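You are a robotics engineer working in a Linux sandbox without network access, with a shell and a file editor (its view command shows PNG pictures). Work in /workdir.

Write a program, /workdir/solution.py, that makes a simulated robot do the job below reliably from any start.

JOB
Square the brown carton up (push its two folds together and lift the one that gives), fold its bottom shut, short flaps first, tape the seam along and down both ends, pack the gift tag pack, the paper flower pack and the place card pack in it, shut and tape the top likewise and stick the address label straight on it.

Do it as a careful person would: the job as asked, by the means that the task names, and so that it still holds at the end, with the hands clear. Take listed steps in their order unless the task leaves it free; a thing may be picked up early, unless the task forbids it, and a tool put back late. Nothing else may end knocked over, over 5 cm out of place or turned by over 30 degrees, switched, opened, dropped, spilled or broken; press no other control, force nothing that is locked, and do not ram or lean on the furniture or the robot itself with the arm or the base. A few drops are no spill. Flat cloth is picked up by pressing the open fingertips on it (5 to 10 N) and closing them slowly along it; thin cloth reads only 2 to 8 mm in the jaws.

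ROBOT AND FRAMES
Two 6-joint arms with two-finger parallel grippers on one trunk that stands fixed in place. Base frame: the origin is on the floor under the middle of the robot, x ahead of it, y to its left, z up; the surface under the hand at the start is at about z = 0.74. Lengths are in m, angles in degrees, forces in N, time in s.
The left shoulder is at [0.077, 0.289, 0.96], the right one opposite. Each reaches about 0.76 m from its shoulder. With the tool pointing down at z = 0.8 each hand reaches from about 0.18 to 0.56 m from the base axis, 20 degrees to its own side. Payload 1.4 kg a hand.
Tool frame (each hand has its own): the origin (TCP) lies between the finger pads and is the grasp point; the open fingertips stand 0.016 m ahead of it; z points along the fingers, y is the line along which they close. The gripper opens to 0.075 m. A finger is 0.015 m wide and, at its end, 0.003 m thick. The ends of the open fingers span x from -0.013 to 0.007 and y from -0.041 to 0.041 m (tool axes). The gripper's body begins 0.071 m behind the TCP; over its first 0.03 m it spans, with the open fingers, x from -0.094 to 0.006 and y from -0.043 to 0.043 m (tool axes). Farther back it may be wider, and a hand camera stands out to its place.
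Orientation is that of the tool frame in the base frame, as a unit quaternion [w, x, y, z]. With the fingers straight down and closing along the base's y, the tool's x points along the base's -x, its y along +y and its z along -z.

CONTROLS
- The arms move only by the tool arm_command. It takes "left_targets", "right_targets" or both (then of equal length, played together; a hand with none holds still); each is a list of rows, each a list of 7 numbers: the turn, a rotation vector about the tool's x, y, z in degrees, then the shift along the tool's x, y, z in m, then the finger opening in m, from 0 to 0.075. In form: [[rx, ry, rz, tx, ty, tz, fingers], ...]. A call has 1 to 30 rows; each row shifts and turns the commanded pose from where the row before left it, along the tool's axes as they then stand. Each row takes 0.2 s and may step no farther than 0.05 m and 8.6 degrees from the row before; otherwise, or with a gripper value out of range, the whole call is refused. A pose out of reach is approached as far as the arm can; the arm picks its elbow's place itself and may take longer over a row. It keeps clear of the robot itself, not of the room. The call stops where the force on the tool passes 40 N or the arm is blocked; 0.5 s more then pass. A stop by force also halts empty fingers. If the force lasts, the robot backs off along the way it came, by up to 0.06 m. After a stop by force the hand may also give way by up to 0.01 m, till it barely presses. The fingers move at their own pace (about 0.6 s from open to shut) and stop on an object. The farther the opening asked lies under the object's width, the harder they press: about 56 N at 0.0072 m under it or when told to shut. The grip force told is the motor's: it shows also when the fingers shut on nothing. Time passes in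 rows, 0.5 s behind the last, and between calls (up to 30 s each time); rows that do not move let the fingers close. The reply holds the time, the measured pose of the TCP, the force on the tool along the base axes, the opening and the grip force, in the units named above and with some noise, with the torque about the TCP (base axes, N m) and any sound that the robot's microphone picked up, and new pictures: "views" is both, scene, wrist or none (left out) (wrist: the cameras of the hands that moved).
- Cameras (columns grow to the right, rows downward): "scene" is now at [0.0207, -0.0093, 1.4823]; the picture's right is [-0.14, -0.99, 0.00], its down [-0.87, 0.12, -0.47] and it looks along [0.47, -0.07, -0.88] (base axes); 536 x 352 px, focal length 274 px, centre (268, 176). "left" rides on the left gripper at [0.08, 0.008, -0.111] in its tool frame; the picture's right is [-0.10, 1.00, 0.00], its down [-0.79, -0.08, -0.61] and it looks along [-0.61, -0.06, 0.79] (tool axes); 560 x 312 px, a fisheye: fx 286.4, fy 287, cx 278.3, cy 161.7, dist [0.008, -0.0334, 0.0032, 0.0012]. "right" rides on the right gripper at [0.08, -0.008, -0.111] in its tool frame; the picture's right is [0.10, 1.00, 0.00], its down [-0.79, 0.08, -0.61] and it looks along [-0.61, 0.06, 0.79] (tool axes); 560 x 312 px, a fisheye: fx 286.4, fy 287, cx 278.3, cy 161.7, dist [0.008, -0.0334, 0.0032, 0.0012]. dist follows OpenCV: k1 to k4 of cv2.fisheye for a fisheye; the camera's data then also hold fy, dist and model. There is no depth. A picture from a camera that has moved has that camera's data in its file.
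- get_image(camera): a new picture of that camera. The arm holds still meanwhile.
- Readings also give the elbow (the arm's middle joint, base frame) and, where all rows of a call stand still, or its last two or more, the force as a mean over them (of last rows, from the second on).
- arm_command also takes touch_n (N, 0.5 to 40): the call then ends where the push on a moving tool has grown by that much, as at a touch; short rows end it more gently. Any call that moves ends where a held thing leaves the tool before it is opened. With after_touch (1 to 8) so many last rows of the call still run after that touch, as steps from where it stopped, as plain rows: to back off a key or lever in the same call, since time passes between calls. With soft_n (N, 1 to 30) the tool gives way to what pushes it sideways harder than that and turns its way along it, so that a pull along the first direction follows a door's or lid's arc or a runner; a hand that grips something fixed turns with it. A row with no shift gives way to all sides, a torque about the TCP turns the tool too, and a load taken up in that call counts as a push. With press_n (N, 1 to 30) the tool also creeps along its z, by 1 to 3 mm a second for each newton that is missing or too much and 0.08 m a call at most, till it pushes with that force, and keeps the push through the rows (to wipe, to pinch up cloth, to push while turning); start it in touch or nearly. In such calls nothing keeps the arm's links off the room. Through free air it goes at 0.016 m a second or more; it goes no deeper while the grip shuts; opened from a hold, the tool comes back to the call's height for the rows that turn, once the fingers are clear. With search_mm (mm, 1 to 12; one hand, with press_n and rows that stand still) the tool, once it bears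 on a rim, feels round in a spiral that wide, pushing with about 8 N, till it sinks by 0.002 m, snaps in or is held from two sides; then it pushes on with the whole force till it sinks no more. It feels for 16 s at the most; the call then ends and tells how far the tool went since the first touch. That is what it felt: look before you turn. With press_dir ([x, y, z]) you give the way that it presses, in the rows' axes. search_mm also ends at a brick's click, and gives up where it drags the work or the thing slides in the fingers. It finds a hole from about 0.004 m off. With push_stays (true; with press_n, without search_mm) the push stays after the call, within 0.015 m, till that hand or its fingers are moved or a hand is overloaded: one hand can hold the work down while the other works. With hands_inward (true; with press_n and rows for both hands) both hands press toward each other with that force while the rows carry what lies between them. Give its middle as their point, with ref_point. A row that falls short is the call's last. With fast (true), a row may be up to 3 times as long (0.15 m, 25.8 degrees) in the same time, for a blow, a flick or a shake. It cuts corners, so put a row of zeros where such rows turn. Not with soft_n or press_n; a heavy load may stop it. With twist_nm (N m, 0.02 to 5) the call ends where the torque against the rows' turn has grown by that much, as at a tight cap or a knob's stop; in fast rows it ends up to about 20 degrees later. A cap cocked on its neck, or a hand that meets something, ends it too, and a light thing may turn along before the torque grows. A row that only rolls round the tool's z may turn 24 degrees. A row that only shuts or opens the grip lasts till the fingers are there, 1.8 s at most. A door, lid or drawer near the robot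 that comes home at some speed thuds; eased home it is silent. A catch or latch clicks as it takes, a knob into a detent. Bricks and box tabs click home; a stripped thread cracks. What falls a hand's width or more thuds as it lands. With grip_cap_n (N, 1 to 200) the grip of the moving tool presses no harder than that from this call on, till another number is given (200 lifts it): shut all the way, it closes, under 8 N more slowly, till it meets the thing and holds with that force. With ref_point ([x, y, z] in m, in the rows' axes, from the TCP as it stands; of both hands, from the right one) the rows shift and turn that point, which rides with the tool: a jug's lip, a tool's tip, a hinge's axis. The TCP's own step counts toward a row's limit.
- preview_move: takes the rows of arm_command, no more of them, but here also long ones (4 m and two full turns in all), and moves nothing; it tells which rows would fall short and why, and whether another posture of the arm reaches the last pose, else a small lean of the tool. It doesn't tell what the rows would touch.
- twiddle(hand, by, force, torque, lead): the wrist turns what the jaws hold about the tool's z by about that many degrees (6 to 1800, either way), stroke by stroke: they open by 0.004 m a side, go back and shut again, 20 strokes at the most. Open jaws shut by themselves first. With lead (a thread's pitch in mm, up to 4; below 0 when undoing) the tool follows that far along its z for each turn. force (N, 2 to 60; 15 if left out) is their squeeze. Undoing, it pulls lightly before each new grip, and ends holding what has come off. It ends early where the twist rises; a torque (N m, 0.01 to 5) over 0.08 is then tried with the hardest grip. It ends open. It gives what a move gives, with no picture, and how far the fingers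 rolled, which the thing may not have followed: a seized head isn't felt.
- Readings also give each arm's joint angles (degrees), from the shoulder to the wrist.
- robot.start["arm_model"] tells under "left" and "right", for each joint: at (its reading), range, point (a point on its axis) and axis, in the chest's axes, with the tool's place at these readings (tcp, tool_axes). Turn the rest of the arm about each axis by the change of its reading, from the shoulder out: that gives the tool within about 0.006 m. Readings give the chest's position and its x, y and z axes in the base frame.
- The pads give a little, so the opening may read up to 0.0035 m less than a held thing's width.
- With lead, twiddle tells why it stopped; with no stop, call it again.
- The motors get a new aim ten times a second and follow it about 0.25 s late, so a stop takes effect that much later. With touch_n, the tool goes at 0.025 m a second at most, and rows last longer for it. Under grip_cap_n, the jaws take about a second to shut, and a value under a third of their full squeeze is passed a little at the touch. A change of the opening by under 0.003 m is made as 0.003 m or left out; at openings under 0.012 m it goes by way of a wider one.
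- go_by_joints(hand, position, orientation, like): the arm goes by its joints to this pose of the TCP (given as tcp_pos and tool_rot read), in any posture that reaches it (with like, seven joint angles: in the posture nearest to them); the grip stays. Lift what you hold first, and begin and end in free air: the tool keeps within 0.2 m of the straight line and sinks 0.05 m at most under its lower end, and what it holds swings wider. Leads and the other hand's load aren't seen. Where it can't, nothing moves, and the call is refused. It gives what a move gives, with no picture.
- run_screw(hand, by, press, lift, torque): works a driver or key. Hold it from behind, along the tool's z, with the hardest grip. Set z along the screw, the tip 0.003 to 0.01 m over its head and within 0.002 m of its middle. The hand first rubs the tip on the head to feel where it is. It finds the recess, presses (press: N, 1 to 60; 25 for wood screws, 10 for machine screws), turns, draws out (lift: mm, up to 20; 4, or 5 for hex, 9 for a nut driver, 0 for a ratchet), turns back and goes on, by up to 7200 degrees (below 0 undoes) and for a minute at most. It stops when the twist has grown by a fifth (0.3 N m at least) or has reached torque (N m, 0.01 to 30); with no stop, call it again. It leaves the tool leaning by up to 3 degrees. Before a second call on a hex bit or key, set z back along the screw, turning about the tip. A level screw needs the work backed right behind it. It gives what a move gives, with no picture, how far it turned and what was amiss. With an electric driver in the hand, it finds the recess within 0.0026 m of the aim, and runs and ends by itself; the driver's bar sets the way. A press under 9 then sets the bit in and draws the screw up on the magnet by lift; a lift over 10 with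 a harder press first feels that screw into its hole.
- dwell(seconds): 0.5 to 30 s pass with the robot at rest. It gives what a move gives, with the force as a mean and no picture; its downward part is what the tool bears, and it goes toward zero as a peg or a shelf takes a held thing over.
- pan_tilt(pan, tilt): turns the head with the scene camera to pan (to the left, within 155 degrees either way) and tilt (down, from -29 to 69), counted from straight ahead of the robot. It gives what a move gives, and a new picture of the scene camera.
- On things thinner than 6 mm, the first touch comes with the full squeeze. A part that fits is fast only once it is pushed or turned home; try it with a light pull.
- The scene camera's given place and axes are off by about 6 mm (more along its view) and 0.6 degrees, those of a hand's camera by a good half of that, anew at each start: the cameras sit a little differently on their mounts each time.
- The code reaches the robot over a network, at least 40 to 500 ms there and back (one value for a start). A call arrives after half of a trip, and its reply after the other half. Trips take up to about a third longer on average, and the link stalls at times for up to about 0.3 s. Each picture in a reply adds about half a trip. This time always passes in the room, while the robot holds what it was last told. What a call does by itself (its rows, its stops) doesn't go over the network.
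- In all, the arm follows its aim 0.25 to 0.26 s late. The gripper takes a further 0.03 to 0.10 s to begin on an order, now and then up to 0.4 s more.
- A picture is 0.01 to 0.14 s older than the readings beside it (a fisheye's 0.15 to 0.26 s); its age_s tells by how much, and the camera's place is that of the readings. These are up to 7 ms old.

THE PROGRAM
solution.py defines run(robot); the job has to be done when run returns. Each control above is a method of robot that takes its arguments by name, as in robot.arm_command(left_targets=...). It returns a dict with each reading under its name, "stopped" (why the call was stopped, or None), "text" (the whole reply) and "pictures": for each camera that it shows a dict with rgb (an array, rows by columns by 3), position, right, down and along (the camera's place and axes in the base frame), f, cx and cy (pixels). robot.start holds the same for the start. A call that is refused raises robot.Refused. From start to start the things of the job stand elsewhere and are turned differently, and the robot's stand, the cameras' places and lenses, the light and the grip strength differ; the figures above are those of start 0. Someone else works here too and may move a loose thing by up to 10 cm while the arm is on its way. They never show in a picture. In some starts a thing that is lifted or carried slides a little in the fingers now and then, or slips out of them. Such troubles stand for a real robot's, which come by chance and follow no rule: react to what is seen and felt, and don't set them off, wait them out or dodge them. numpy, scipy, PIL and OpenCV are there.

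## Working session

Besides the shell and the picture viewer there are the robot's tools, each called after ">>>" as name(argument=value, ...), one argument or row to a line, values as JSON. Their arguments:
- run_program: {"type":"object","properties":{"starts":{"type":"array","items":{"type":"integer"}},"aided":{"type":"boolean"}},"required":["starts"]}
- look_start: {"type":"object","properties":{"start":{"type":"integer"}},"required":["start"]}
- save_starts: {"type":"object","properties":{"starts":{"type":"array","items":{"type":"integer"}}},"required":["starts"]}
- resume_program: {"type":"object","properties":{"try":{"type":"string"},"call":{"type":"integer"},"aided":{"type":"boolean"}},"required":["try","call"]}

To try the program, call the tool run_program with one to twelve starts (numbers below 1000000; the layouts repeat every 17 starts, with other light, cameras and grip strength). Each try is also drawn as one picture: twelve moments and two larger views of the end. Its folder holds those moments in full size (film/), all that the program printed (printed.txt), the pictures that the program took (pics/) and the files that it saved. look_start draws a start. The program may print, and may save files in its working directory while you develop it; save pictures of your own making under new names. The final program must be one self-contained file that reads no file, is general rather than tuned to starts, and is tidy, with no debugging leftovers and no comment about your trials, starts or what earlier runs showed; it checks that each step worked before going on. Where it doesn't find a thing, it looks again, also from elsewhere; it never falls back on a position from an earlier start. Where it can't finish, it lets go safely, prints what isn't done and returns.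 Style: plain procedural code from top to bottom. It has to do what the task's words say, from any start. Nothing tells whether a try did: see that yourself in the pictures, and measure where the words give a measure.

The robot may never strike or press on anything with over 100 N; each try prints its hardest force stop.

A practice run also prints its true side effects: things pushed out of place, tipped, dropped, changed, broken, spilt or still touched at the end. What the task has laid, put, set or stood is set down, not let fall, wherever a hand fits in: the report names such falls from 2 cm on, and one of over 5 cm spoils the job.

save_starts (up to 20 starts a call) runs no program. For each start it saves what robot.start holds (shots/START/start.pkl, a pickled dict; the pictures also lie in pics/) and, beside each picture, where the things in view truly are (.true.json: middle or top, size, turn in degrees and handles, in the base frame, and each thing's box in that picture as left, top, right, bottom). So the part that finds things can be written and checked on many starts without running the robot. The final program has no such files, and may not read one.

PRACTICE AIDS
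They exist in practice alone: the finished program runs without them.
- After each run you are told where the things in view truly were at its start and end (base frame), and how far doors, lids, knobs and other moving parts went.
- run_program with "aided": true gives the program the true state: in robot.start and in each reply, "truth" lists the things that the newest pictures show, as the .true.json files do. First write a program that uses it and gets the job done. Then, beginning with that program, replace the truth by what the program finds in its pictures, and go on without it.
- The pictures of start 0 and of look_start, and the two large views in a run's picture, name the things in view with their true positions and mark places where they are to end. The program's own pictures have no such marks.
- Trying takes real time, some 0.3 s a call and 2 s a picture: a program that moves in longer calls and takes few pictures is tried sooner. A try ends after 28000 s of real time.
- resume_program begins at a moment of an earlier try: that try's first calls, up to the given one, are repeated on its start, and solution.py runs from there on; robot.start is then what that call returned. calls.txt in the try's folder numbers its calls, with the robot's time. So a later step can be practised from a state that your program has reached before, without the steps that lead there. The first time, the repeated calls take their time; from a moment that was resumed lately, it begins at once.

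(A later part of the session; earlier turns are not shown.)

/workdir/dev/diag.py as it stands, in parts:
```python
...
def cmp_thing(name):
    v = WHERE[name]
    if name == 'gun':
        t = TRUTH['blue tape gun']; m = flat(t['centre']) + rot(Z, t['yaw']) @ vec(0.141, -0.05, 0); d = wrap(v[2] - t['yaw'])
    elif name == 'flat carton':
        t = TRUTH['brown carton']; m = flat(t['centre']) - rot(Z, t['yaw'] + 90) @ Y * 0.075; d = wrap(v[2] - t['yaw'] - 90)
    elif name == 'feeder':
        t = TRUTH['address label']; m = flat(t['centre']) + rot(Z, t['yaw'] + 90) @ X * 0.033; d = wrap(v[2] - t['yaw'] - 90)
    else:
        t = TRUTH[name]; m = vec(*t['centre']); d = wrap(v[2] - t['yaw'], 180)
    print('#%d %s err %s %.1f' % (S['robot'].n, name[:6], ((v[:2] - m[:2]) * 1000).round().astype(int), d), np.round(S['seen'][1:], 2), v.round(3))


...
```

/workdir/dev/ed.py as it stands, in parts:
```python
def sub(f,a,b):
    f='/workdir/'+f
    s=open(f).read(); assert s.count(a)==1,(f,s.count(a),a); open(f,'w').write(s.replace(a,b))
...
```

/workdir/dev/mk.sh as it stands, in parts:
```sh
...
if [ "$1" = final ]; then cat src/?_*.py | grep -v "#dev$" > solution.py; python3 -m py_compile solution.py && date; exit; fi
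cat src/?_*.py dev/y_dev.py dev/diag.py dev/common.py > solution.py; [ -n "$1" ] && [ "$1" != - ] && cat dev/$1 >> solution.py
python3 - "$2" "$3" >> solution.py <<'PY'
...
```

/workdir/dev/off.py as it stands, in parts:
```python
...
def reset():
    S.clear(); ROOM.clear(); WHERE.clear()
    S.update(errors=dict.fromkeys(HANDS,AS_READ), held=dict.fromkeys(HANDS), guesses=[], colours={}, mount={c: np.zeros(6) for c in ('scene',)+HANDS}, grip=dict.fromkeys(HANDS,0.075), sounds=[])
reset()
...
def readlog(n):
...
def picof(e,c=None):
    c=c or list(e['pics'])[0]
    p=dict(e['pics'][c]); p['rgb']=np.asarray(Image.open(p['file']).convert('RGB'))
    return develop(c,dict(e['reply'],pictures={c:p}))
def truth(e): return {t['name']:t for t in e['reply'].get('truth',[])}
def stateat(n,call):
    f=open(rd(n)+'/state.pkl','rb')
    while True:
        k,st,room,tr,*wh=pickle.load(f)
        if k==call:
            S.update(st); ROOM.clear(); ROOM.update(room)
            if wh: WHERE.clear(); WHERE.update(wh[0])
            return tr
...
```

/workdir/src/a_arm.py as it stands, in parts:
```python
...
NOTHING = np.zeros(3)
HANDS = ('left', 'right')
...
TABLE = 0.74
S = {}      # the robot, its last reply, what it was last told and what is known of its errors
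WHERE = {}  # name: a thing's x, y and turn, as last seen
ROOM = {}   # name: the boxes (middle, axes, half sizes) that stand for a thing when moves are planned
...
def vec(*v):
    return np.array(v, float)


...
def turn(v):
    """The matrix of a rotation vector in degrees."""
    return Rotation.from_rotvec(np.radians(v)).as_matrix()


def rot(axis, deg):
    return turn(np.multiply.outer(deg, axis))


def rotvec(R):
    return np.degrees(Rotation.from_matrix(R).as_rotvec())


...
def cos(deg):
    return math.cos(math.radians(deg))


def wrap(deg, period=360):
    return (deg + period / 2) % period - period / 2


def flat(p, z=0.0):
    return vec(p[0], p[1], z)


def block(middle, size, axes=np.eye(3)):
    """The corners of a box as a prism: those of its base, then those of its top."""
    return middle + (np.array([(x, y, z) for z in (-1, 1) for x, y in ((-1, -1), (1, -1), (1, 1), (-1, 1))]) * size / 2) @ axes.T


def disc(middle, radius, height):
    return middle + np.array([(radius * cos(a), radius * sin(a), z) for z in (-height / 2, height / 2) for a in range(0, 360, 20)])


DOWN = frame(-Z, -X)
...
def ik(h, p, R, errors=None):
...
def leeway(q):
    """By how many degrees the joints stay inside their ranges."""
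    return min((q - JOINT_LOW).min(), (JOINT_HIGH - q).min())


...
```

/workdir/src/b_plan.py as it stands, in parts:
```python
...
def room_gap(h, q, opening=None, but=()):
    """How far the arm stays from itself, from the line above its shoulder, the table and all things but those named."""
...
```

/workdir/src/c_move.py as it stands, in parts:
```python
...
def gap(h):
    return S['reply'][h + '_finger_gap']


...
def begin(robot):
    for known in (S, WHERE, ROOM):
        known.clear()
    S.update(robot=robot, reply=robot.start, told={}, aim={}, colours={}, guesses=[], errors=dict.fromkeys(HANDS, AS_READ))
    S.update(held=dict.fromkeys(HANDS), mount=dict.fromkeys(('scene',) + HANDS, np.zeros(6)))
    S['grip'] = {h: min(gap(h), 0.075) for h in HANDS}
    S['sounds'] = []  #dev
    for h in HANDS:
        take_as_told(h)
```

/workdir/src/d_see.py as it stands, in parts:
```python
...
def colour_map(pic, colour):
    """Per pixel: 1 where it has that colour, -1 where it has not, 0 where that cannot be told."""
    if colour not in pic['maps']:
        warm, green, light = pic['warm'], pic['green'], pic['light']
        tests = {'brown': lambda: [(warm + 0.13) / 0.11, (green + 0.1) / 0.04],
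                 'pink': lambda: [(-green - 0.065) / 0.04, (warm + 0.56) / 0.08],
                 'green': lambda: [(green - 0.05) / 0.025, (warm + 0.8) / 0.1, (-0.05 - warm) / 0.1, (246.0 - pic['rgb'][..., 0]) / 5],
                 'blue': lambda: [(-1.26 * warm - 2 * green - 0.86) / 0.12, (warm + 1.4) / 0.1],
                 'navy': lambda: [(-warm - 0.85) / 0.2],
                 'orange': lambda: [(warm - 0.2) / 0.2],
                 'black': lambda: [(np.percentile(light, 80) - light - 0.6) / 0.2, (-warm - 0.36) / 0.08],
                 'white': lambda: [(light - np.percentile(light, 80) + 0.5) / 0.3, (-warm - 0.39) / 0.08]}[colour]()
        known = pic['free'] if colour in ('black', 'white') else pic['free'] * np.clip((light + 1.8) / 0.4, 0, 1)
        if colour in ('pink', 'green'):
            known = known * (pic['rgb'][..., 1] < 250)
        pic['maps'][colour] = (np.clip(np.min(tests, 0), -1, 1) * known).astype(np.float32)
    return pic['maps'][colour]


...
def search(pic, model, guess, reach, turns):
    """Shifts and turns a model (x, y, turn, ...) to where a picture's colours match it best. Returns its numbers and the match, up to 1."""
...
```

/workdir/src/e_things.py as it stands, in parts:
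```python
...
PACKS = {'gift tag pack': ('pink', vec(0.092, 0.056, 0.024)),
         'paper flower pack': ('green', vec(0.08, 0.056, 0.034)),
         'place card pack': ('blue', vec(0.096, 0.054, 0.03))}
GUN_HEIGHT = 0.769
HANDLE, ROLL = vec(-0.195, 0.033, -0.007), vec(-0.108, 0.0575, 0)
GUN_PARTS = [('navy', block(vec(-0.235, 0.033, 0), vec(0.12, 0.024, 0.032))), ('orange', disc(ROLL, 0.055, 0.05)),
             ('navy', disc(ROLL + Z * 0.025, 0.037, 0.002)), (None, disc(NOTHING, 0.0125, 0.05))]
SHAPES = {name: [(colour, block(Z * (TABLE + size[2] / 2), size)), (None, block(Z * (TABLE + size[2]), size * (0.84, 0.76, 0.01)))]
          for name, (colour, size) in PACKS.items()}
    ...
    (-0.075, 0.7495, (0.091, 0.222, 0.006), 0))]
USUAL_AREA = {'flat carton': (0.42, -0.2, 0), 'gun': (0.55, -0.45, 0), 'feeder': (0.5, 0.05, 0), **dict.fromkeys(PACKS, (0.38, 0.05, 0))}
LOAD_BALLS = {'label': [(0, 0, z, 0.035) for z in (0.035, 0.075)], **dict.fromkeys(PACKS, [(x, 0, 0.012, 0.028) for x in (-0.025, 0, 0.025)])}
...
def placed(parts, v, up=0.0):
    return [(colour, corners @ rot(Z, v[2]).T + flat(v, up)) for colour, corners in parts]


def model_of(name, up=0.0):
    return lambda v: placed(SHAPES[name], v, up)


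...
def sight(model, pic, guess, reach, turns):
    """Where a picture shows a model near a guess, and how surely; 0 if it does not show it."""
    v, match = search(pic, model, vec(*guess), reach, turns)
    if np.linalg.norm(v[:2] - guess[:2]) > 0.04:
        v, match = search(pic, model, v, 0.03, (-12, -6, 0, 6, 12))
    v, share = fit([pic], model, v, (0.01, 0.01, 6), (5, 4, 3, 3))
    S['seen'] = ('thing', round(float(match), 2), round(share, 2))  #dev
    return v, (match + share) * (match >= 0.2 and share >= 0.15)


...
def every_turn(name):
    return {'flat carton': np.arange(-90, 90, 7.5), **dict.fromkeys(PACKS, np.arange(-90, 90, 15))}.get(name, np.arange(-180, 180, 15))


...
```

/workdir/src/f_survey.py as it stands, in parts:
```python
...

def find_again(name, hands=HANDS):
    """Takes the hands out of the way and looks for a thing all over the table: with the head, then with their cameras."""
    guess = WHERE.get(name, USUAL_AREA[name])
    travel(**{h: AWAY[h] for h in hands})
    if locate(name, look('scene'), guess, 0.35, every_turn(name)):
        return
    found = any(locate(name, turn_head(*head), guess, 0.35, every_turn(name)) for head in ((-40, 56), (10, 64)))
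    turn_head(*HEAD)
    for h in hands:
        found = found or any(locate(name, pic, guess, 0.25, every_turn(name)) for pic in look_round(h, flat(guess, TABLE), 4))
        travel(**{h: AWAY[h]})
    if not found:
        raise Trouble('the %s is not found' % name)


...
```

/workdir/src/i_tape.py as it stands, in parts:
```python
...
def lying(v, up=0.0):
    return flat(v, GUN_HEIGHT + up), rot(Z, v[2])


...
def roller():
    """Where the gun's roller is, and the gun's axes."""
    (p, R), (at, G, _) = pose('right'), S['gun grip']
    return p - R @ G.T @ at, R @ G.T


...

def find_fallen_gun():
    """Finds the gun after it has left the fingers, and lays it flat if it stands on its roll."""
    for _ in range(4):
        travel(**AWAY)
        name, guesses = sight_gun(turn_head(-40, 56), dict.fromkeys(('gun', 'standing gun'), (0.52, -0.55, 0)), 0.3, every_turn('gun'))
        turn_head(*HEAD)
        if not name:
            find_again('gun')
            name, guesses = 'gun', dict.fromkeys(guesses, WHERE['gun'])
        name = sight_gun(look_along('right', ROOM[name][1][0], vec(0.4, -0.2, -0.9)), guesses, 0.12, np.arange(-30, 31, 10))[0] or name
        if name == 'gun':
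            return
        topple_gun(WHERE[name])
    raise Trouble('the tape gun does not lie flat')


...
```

View /workdir/pics/a.png

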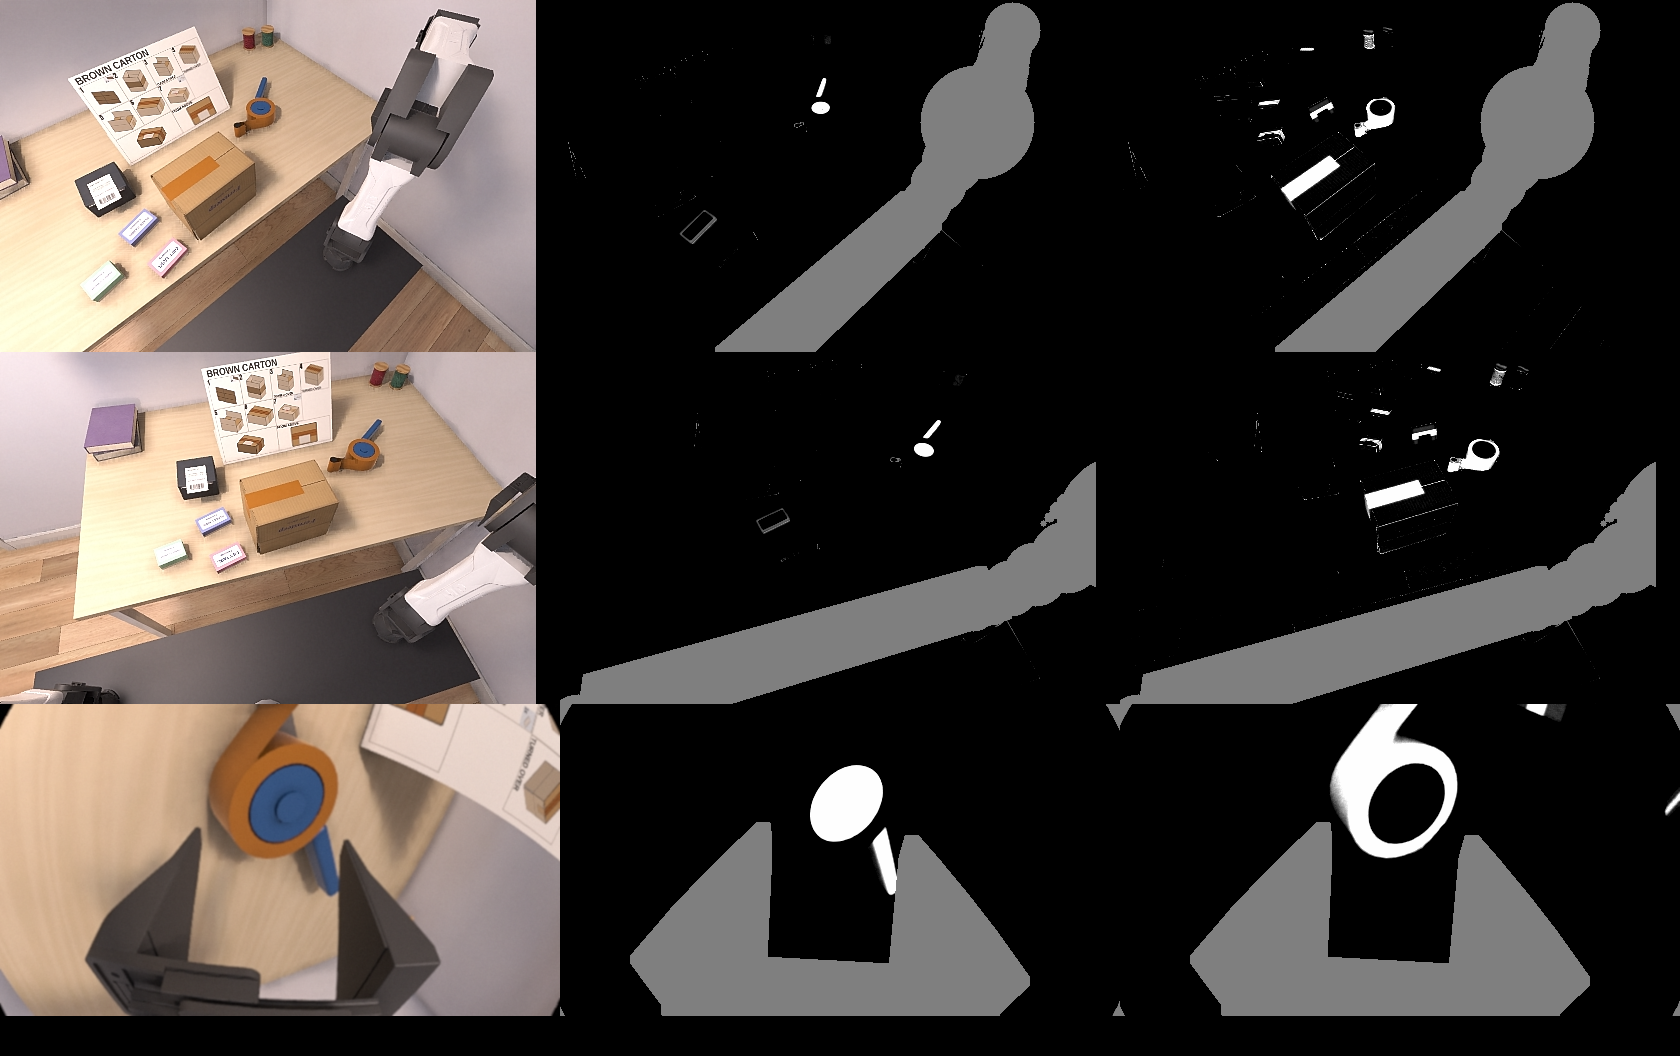

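```bash
cd /workdir && cat > /tmp/u3.py <<'EOF'
exec(open('/workdir/dev/off.py').read())
r='090_start62'; L=readlog(r)
for e in L:
    if e['n']==199:
        stateat(r,e['n']); pic=picof(e)
        for t in range(-180,180,15):
            v,m=search(pic,model_of('gun'),vec(0.52,-0.55,0),0.3,[t]); print(t,v.round(3),round(m,2))
        print(sight(model_of('standing gun'),pic,(0.52,-0.55,0),0.3,every_turn('gun')),S['seen'])
        print(sight(model_of('gun'),pic,(0.52,-0.55,0),0.3,every_turn('gun')),S['seen'])
EOF
python3 /tmp/u3.py
```

```text
-180 [   0.508   -0.463 -180.   ] 0.5
-165 [   0.499   -0.493 -165.   ] 0.48
-150 [   0.496   -0.526 -150.   ] 0.48
-135 [   0.502   -0.556 -135.   ] 0.48
-120 [   0.514   -0.586 -120.   ] 0.5
-105 [   0.535   -0.613 -105.   ] 0.51
-90 [  0.562  -0.631 -90.   ] 0.54
-75 [  0.592  -0.643 -75.   ] 0.55
-60 [  0.622  -0.646 -60.   ] 0.55
-45 [  0.655  -0.64  -45.   ] 0.57
-30 [  0.682  -0.625 -30.   ] 0.55
-15 [  0.709  -0.607 -15.   ] 0.53
0 [ 0.727 -0.577  0.   ] 0.51
15 [ 0.739 -0.547 15.   ] 0.5
30 [ 0.742 -0.517 30.   ] 0.5
45 [ 0.736 -0.484 45.   ] 0.49
60 [ 0.721 -0.454 60.   ] 0.49
75 [ 0.703 -0.43  75.   ] 0.5
90 [ 0.676 -0.409 90.   ] 0.52
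105 [  0.646  -0.4   105.   ] 0.52
120 [  0.619  -0.394 120.   ] 0.57
135 [  0.58   -0.406 135.   ] 0.56
150 [  0.553  -0.415 150.   ] 0.53
165 [  0.529  -0.436 165.   ] 0.52
(array([   0.6005,   -0.502 , -135.0824]), np.float64(0.6948479508098803)) ('thing', 0.46, np.float64(0.24))
(array([  0.6792,  -0.6275, -33.3938]), np.float64(0.8301399658466208)) ('thing', 0.55, np.float64(0.28))
```

```bash
cd /workdir && cat > /tmp/u4.py <<'EOF'
exec(open('/workdir/dev/off.py').read())
# canonical stand-up of an upturned gun
ROOM['carton']=[(vec(0.43,-0.24,0.83),np.eye(3),vec(0.08,0.115,0.09))]
ROOM['beyond']=[(vec(0.4,-0.87,1),np.eye(3),vec(1,0.1,1))]
res=[]
RC=vec(-0.108,0.0085,0)
for y in (-0.585,-0.65):
  heading=math.degrees(math.atan2(y+0.3,0.32))+78; G0=rot(Z,heading); r0=vec(0.38,y,GUN_HEIGHT)-G0@HANDLE
  res=[]
  for lean,flip in ((0,0),(0,180),(20,0),(30,0),(38,0),(15,180),(30,180)):
    at=vec(-0.215,0.033,-0.005); R=rot(Y,-lean)@rot(Z,flip)@DOWN
    q0=ik('right',r0+G0@at,G0@R); e0=min(leeway(q0),1000*room_gap('right',q0,0.03)+6)
    for x in (0.42,0.46,0.5):
      for ye in (-0.5,-0.54,-0.58):
        for h in range(-120,61,15):
          for pitch in (22,35):
            G1=rot(Z,h)@rot(Y,pitch)@rot(X,100); r1=vec(x,ye,TABLE+0.06+(pitch>25)*0.025)-G1@RC
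            q1=ik('right',r1+G1@at,G1@R)
            if leeway(q1)<3: continue
            v=rotvec(G0.T@G1); qs=np.array([ik('right',r0+(r1-r0)*t+Z*0.04*min(1,4*(1-t))+G0@turn(v*t)@at,G0@turn(v*t)@R) for t in np.linspace(0,1,8)])
            e=min(min(leeway(q) for q in qs),(1000*room_gap('right',qs,0.03)).min()+6)
            res.append((round(min(e,e0+3),1),lean,flip,x,ye,h,pitch,round(e0,1),q1.round().tolist()))
  res.sort(reverse=True); print(y,heading)
  for r in res[:12]: print(r)
EOF
python3 /tmp/u4.py
```

```text
-0.585 36.31094151461144
(np.float64(13.8), 38, 0, 0.5, -0.58, -45, 35, np.float64(22.7), [-52.0, 36.0, 128.0, -48.0, 33.0, 101.0])
(np.float64(13.2), 38, 0, 0.5, -0.5, -30, 35, np.float64(22.7), [-48.0, 33.0, 130.0, -35.0, 23.0, 89.0])
(np.float64(13.2), 38, 0, 0.46, -0.54, -45, 35, np.float64(22.7), [-53.0, 29.0, 142.0, -54.0, 32.0, 100.0])
(np.float64(12.2), 38, 0, 0.46, -0.58, -45, 35, np.float64(22.7), [-57.0, 32.0, 133.0, -45.0, 28.0, 97.0])
(np.float64(11.7), 38, 0, 0.5, -0.54, -30, 35, np.float64(22.7), [-52.0, 36.0, 120.0, -22.0, 20.0, 82.0])
(np.float64(11.5), 38, 0, 0.5, -0.54, -45, 35, np.float64(22.7), [-47.0, 33.0, 136.0, -55.0, 37.0, 104.0])
(np.float64(11.3), 38, 0, 0.42, -0.58, -45, 35, np.float64(22.7), [-63.0, 29.0, 137.0, -39.0, 24.0, 89.0])
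(np.float64(11.2), 38, 0, 0.46, -0.5, -30, 35, np.float64(22.7), [-53.0, 28.0, 134.0, -26.0, 20.0, 79.0])
(np.float64(10.8), 38, 0, 0.5, -0.58, -30, 35, np.float64(22.7), [-55.0, 41.0, 108.0, -8.0, 18.0, 74.0])
(np.float64(10.8), 30, 0, 0.5, -0.58, -45, 35, np.float64(21.8), [-52.0, 41.0, 123.0, -51.0, 25.0, 104.0])
(np.float64(10.5), 38, 0, 0.46, -0.54, -30, 35, np.float64(22.7), [-57.0, 33.0, 123.0, -11.0, 17.0, 70.0])
(np.float64(9.9), 30, 0, 0.46, -0.54, -45, 35, np.float64(21.8), [-54.0, 35.0, 138.0, -59.0, 23.0, 103.0])
-0.65 30.436229788534995
(np.float64(3.4), 20, 0, 0.46, -0.54, -45, 35, np.float64(6.2), [-54.0, 44.0, 132.0, -70.0, 14.0, 111.0])
(np.float64(3.3), 20, 0, 0.42, -0.5, -45, 35, np.float64(6.2), [-56.0, 40.0, 145.0, -77.0, 12.0, 109.0])
(np.float64(-1.5), 20, 0, 0.5, -0.58, -45, 35, np.float64(6.2), [-53.0, 49.0, 117.0, -62.0, 15.0, 112.0])
(np.float64(-1.9), 20, 0, 0.46, -0.58, -45, 35, np.float64(6.2), [-57.0, 46.0, 123.0, -57.0, 10.0, 106.0])
(np.float64(-11.9), 30, 0, 0.5, -0.5, -15, 35, np.float64(-11.9), [-50.0, 57.0, 78.0, 71.0, 10.0, 9.0])
(np.float64(-11.9), 30, 0, 0.5, -0.5, -30, 35, np.float64(-11.9), [-48.0, 38.0, 124.0, -33.0, 15.0, 88.0])
(np.float64(-11.9), 30, 0, 0.5, -0.5, -30, 22, np.float64(-11.9), [-49.0, 54.0, 128.0, -79.0, 13.0, 102.0])
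(np.float64(-11.9), 30, 0, 0.5, -0.5, -45, 35, np.float64(-11.9), [-44.0, 37.0, 139.0, -68.0, 33.0, 110.0])
(np.float64(-11.9), 30, 0, 0.5, -0.54, -30, 35, np.float64(-11.9), [-52.0, 41.0, 113.0, -15.0, 12.0, 77.0])
(np.float64(-11.9), 30, 0, 0.5, -0.54, -45, 35, np.float64(-11.9), [-48.0, 39.0, 132.0, -60.0, 28.0, 107.0])
(np.float64(-11.9), 30, 0, 0.46, -0.5, -30, 35, np.float64(-11.9), [-53.0, 34.0, 127.0, -17.0, 12.0, 72.0])
(np.float64(-11.9), 30, 0, 0.46, -0.5, -45, 35, np.float64(-11.9), [-49.0, 34.0, 146.0, -69.0, 28.0, 107.0])
```

```bash
cd /workdir && cat dev/ed.py && grep -n "SHAPES\|'gun'\]" src/*.py | cut -c1-170
```

```text
def sub(f,a,b):
    f='/workdir/'+f
    s=open(f).read(); assert s.count(a)==1,(f,s.count(a),a); open(f,'w').write(s.replace(a,b))
def redef(f,name,new):
    """replace top-level def name by new text"""
    import re
    f='/workdir/'+f; s=open(f).read()
    m=re.search(r'^def %s\(.*?(?=^\S|\Z)'%name,s,re.S|re.M); assert m,name
    m=re.compile(r'^def %s\(.*?\n(?=\n\n\S|\Z)'%name,re.S|re.M).search(s); assert m,name
    open(f,'w').write(s[:m.start()]+new.strip('\n')+'\n'+s[m.end():])
src/e_things.py:12:SHAPES = {name: [(colour, block(Z * (TABLE + size[2] / 2), size)), (None, block(Z * (TABLE + size[2]), size * (0.84, 0.76, 0.01)))]
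src/e_things.py:14:SHAPES['feeder'] = [('black', block(vec(0, 0, 0.777), vec(0.118, 0.12, 0.074))), ('white', block(vec(-0.033, 0, 0.815), vec(0.1, 0.064, 0.0005)))]
src/e_things.py:15:SHAPES['gun'] = [(colour, corners + Z * GUN_HEIGHT) for colour, corners in GUN_PARTS]
src/e_things.py:16:SHAPES['standing gun'] = [(colour, (corners - ROLL) @ (rot(Y, -21) @ rot(X, -90)).T + Z * (TABLE + 0.055)) for colour, corners in GUN_PARTS]
src/e_things.py:17:SHAPES['flat carton'] = [('brown', block(vec(0, y, z), vec(*size), rot(X, slope))) for y, z, size, slope in (
src/e_things.py:31:    return lambda v: placed(SHAPES[name], v, up)
src/e_things.py:38:    ROOM[name] = [(flat(v) + W @ (c.min(0) + c.max(0)) / 2, W, np.ptp(c, axis=0) / 2) for _, c in parts or SHAPES[name]]
src/f_survey.py:60:        return placed([(colour, (c - Z * TABLE) @ turn(vec(*v[4:], 0)).T + Z * (TABLE + v[3])) for colour, c in SHAPES['flat carton']], v)
src/f_survey.py:65:    return weights[good] @ np.vstack([c for _, c in SHAPES['flat carton']]), normals[good], pixels[good]
src/f_survey.py:115:                      (vec(0.4, min(-0.77, WHERE['gun'][1] - 0.3) - 0.1, 1), np.eye(3), vec(1, 0.1, 1))]
src/i_tape.py:54:    return max(MOVING_GRIPS, key=lambda grip: min(3, ease('right', at_handle(grip, WHERE['gun'], 0.01), 0.055) + 3,
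src/i_tape.py:55:                                                  *(leeway(ik('right', *at_handle(grip, v, 0.04)[:2])) for v in (WHERE['gun'], to))))
src/i_tape.py:62:        if leeway(ik('right', *at_handle(grip, WHERE['gun'])[:2])) < -19:
src/i_tape.py:65:        if not reach_over('right', 'gun', at_handle((at + X * 0.08 * (R[0, 0] > 0), R, slants), WHERE['gun'], 0.13)):
src/i_tape.py:67:        go(right=[at_handle(grip, WHERE['gun'], back) for back in (0.05, 0)], step=0.025, grip=0.052 if slants else 0.06)
src/i_tape.py:70:            S.setdefault('gun home', WHERE['gun'])
src/i_tape.py:72:            del ROOM['gun']
src/i_tape.py:74:                go(right=[gun_goal(*lying(WHERE['gun'], 0.04))], step=0.02)
src/i_tape.py:77:        go(right=[at_handle(grip, WHERE['gun'], 0.1)])
src/i_tape.py:125:            name, guesses = 'gun', dict.fromkeys(guesses, WHERE['gun'])
src/i_tape.py:137:        if np.linalg.norm(WHERE['gun'][:2] - to[:2]) < 0.025 and abs(wrap(WHERE['gun'][2] - to[2])) < 10:
src/i_tape.py:151:    move_gun(S.get('gun home', WHERE['gun']))
src/j_pack.py:27:        corners = np.vstack([placed(SHAPES[name], start + (to - start) * t)[0][1] for t in np.linspace(0.2, 1, 9)])
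```

```bash
cd /workdir && cp -r src bak/src091 && cat > /tmp/e1.py <<'EOF'
exec(open('/workdir/dev/ed.py').read())
sub('src/e_things.py', """HANDLE, ROLL = vec(-0.195, 0.033, -0.007), vec(-0.108, 0.0575, 0)
GUN_PARTS = [('navy', block(vec(-0.235, 0.033, 0), vec(0.12, 0.024, 0.032))), ('orange', disc(ROLL, 0.055, 0.05)),
             ('navy', disc(ROLL + Z * 0.025, 0.037, 0.002)), (None, disc(NOTHING, 0.0125, 0.05))]
""", """# The gun's frame begins at its roller. Its place on the table is that of its middle, which is in line with the handle.
HANDLE, ROLL, GUN_MIDDLE = vec(-0.195, 0.033, -0.007), vec(-0.108, 0.0575, 0), vec(-0.108, 0.033, 0)
GUN_PARTS = [('navy', block(vec(-0.235, 0.033, 0), vec(0.12, 0.024, 0.032))), ('orange', disc(ROLL, 0.055, 0.05)),
             ('navy', disc(ROLL + Z * 0.025, 0.037, 0.002)), (None, disc(NOTHING, 0.0125, 0.05))]
GUN_PLATE = ('grey', np.array([(x, y, z) for z in (0.026, 0.028)
                               for x, y in ((-0.183, 0.019), (0, -0.008), (0, 0.004), (-0.082, 0.074), (-0.183, 0.074))]))
GUN_STANCES = {'flat': [(colour, c - GUN_MIDDLE + Z * GUN_HEIGHT) for colour, c in GUN_PARTS],
               'standing': [(colour, (c - ROLL) @ (rot(Y, -21) @ rot(X, -90)).T + Z * (TABLE + 0.055)) for colour, c in GUN_PARTS],
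               'upturned': [(colour, (c - GUN_MIDDLE) * (1, -1, 1) + Z * GUN_HEIGHT) for colour, c in GUN_PARTS + [GUN_PLATE]]}
""")
sub('src/e_things.py', """SHAPES['gun'] = [(colour, corners + Z * GUN_HEIGHT) for colour, corners in GUN_PARTS]
SHAPES['standing gun'] = [(colour, (corners - ROLL) @ (rot(Y, -21) @ rot(X, -90)).T + Z * (TABLE + 0.055)) for colour, corners in GUN_PARTS]
""", "")
sub('src/e_things.py', "'gun': (0.55, -0.45, 0)", "'gun': (0.47, -0.47, 0)")
sub('src/e_things.py', """def model_of(name, up=0.0):
    return lambda v: placed(SHAPES[name], v, up)
""", """def shape(name):
    return GUN_STANCES[S['gun stance']] if name == 'gun' else SHAPES[name]


def model_of(name, up=0.0):
    return lambda v: placed(shape(name), v, up)
""")
sub('src/e_things.py', "in parts or SHAPES[name]]", "in parts or shape(name)]")
sub('src/e_things.py', """        v, match = search(pic, model, v, 0.03, (-12, -6, 0, 6, 12))
""", """        v, _ = search(pic, model, np.r_[v[:2], guess[2]], 0.03, turns)
        v, match = search(pic, model, v, 0.02, (-12, -6, 0, 6, 12))
""")
sub('src/e_things.py', """    return {'flat carton': np.arange(-90, 90, 7.5), **dict.fromkeys(PACKS, np.arange(-90, 90, 15))}.get(name, np.arange(-180, 180, 15))
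""", """    span, step = {'flat carton': (90, 7.5), 'gun': (180, 7.5), 'feeder': (180, 15)}.get(name, (90, 15))
    return np.arange(-span, span, step)
""")
sub('src/d_see.py', """                 'orange': lambda""", """                 'grey': lambda: [(warm + 0.85) / 0.2, (-warm - 0.36) / 0.08],
                 'orange': lambda""")
sub('src/f_survey.py', "WHERE['gun'][1] - 0.3)", "lying(WHERE['gun'])[0][1] - 0.3)")
sub('src/c_move.py', """    S['grip'] = {h: min(gap(h), 0.075) for h in HANDS}
""", """    S['grip'], S['gun stance'] = {h: min(gap(h), 0.075) for h in HANDS}, 'flat'
""")
sub('src/i_tape.py', """    return flat(v, GUN_HEIGHT + up), rot(Z, v[2])
""", """    \"\"\"The roller's place and the axes of the gun that lies at v.\"\"\"
    return flat(v, GUN_HEIGHT + up) - rot(Z, v[2]) @ GUN_MIDDLE, rot(Z, v[2])
""")
sub('dev/off.py', "sounds=[])", "sounds=[]); S['gun stance']='flat'")
sub('dev/diag.py', "m = flat(t['centre']) + rot(Z, t['yaw']) @ vec(0.141, -0.05, 0); d", "m = flat(t['centre']) + rot(Z, t['yaw']) @ (vec(0.033, -0.017 * cos(t['tilt']), 0)); print(S['gun stance'], t['tilt'], end=' '); d")
EOF
python3 /tmp/e1.py; cat > /tmp/u5.py <<'EOF'
exec(open('/workdir/dev/off.py').read())
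import sys
cases=[]
for r in ['079_start0','084_start13','084_start23','086_start1','086_start2','090_start5','090_start53','090_start62','090_start66']+sys.argv[1:]:
    L=readlog(r); guess=None
    for e in L:
        if e['pics'] and any('find_fallen' in t for t in e['tags'][:5]) and not any('find_again' in t for t in e['tags']):
            t=truth(e).get('blue tape gun'); c=list(e['pics'])[0]
            if c=='scene' and e['kw'].get('pan')!=-40: continue
            try: stateat(r,e['n']); pic=picof(e)
            except Exception as x: print(r,e['n'],repr(x)[:50]); continue
            out=[];res={}
            t0=time.time()
            for S['gun stance'] in GUN_STANCES:
                if c=='scene': v,s=sight(model_of('gun'),pic,vec(0.48,-0.55,0),0.3,every_turn('gun'))
                else: v,s=sight(model_of('gun'),pic,guess,0.08,np.arange(-30,31,7.5))
                res[S['gun stance']]=(s,v); out.append('%s %.2f+%.2f %s'%(S['gun stance'][:2],*S['seen'][1:],(v*(100,100,1)).round().astype(int)))
            best=max(res,key=lambda k:res[k][0]); guess=res[best][1]
            m=t and flat(t['centre'])+rot(Z,t['yaw'])@vec(0.033,-0.017*cos(t['tilt']),0)
            print(r[:11],e['n'],c[:2],best[:2],t and t['tilt'],t and ((guess[:2]-m[:2])*1000).round(),t and round(wrap(guess[2]-t['yaw'])),' | '.join(out),'%.1fs'%(time.time()-t0))
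EOF
python3 /tmp/u5.py
```

```text
079_start0 141 sc st 90 [-6.  6.] 5 fl 0.32+0.21 [ 56 -55  42] | st 0.53+0.33 [ 45 -50  98] | up 0.31+0.27 [ 74 -40 152] 4.4s
079_start0 145 ri st 90 [-6.  6.] 3 fl 0.31+0.17 [ 51 -50  71] | st 0.59+0.19 [ 46 -50  96] | up 0.30+0.05 [ 52 -52  62] 0.9s
079_start0 150 sc fl None None None fl 0.64+0.37 [ 60 -51  73] | st 0.47+0.23 [  56  -48 -143] | up 0.36+0.20 [ 55 -51  88] 4.2s
079_start0 154 ri fl 0 [-0.  4.] 4 fl 0.71+0.39 [ 60 -51  73] | st 0.41+0.09 [ 59 -51  71] | up 0.35+0.31 [ 55 -51  90] 0.9s
079_start0 245 sc st 90 [2. 5.] 3 fl 0.32+0.19 [ 48 -66  15] | st 0.57+0.28 [ 40 -59  69] | up 0.31+0.27 [ 75 -40 153] 4.1s
079_start0 249 ri st 90 [-1.  7.] 3 fl 0.39+0.09 [ 41 -60  54] | st 0.59+0.24 [ 39 -58  69] | up 0.24+0.07 [ 39 -61  91] 0.6s
079_start0 254 sc fl 0 [1. 6.] -3 fl 0.60+0.47 [ 51 -66  37] | st 0.43+0.24 [  49  -62 -158] | up 0.35+0.21 [ 48 -63  60] 4.1s
079_start0 258 ri fl 0 [1. 4.] 4 fl 0.75+0.44 [ 51 -66  44] | st 0.41+0.17 [ 50 -66  51] | up 0.43+0.29 [ 48 -63  58] 0.7s
084_start13 445 sc fl 0 [ 1. -0.] -3 fl 0.65+0.61 [ 45 -59  29] | st 0.46+0.25 [ 35 -49 134] | up 0.39+0.20 [ 42 -56  51] 4.4s
084_start13 449 ri fl 0 [ 3. -2.] -2 fl 0.77+0.33 [ 45 -59  30] | st 0.45+0.13 [ 44 -58  43] | up 0.43+0.22 [ 42 -55  53] 0.7s
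084_start23 444 sc fl 0 [4. 6.] 4 fl 0.60+0.48 [ 52 -58  89] | st 0.47+0.30 [ 41 -50 134] | up 0.36+0.26 [ 47 -59 104] 3.5s
084_start23 448 ri fl 0 [-2.  9.] 5 fl 0.74+0.32 [ 52 -58  90] | st 0.41+0.06 [ 51 -58  95] | up 0.39+0.25 [ 47 -58 104] 0.7s
086_start1 54 sc fl 0 [12. -2.] 0 fl 0.70+0.77 [ 50 -46   6] | st 0.46+0.20 [ 41 -36 135] | up 0.42+0.29 [ 48 -41  28] 4.3s
086_start1 58 ri fl 0 [ 6. -4.] 0 fl 0.78+0.52 [ 49 -46   6] | st 0.44+0.10 [ 49 -44  21] | up 0.52+0.26 [ 51 -42 -37] 0.8s
086_start2 184 sc fl None None None fl 0.51+0.25 [ 67 -59  80] | st 0.36+0.05 [  63  -57 -149] | up 0.29+0.19 [ 63 -60  98] 3.8s
086_start2 188 ri fl 0 [-0.  2.] -1 fl 0.78+0.59 [ 66 -60  81] | st 0.41+0.08 [ 64 -58  98] | up 0.45+0.25 [ 62 -60 103] 0.7s
086_start2 286 sc fl 0 [10.  7.] -2 fl 0.56+0.40 [ 51 -61  36] | st 0.46+0.30 [ 41 -51 128] | up 0.33+0.16 [ 48 -59  53] 3.6s
086_start2 290 ri fl 0 [1. 4.] -1 fl 0.70+0.43 [ 50 -61  37] | st 0.40+0.15 [ 49 -60  49] | up 0.39+0.26 [ 46 -58  58] 0.7s
086_start2 487 sc fl 0 [11.  3.] -4 fl 0.54+0.35 [ 51 -64  46] | st 0.47+0.15 [ 41 -53 134] | up 0.33+0.20 [ 48 -62  67] 3.9s
086_start2 491 ri fl 0 [2. 5.] 3 fl 0.71+0.48 [ 51 -64  53] | st 0.37+0.17 [ 50 -63  61] | up 0.40+0.30 [ 46 -61  68] 0.8s
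086_start2 557 sc fl None None None fl 0.51+0.25 [ 61 -47 119] | st 0.46+0.15 [ 50 -41 143] | up 0.37+0.23 [ 57 -51 135] 4.3s
086_start2 561 ri fl 0 [-1.  1.] -1 fl 0.78+0.54 [ 61 -47 111] | st 0.54+0.02 [ 51 -44 148] | up 0.47+0.25 [ 57 -50 133] 1.0s
090_start5 366 sc fl 0 [5. 4.] 3 fl 0.64+0.55 [ 45 -57  37] | st 0.46+0.25 [ 36 -47 135] | up 0.38+0.18 [ 42 -53  52] 3.7s
090_start5 370 ri fl 0 [-0.  8.] 3 fl 0.77+0.39 [ 45 -56  37] | st 0.46+0.10 [ 44 -55  45] | up 0.43+0.25 [ 41 -53  53] 0.8s
090_start5 393 sc st 90 [2. 8.] 0 fl 0.30+0.35 [ 52 -66  30] | st 0.48+0.20 [ 42 -58  90] | up 0.33+0.27 [ 75 -42 151] 4.1s
090_start5 397 ri fl 90 [67. -5.] -30 fl 0.36+0.08 [ 49 -59  60] | st 0.57+0.13 [ 43 -58  91] | up 0.31+0.06 [ 41 -59  97] 0.7s
090_start5 402 sc fl None None None fl 0.61+0.35 [ 56 -60  68] | st 0.45+0.10 [  52  -57 -151] | up 0.36+0.17 [ 52 -59  89] 4.6s
090_start5 406 ri fl 0 [-4.  6.] 5 fl 0.76+0.41 [ 56 -60  76] | st 0.41+0.11 [ 55 -59  82] | up 0.40+0.24 [ 51 -59  92] 0.7s
090_start53 57 sc fl 0 [8. 8.] 4 fl 0.62+0.50 [ 45 -55  29] | st 0.45+0.25 [ 36 -44 127] | up 0.38+0.22 [ 43 -51  45] 3.8s
090_start53 61 ri fl 0 [4. 1.] -1 fl 0.75+0.46 [ 45 -56  24] | st 0.43+0.15 [ 45 -54  36] | up 0.49+0.28 [ 44 -51  -6] 0.7s
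090_start53 270 sc fl 0 [6. 9.] -3 fl 0.61+0.56 [ 50 -63  35] | st 0.46+0.35 [ 41 -52 126] | up 0.36+0.24 [ 47 -60  55] 4.3s
090_start53 274 ri fl 0 [ 2. -1.] -2 fl 0.77+0.43 [ 50 -64  36] | st 0.43+0.12 [ 49 -62  50] | up 0.44+0.24 [ 46 -61  58] 0.7s
090_start62 199 sc fl None None None fl 0.65+0.52 [ 63 -51 127] | st 0.46+0.27 [  60  -50 -135] | up 0.42+0.22 [ 61 -55 151] 4.4s
090_start62 203 ri fl 0 [-3. -4.] -1 fl 0.75+0.56 [ 64 -51 127] | st 0.42+0.10 [ 60 -52 143] | up 0.47+0.25 [ 61 -55 149] 1.0s
090_start66 386 sc up 176 [-2. -2.] 2 fl 0.42+0.41 [ 40 -67 165] | st 0.39+0.26 [ 40 -65 158] | up 0.61+0.50 [  40  -72 -178] 4.5s
090_start66 390 ri up 176 [ 2. -8.] 2 fl 0.31+0.21 [  41  -68 -200] | st 0.31+0.04 [  32  -68 -183] | up 0.71+0.45 [  40  -72 -178] 0.9s
```

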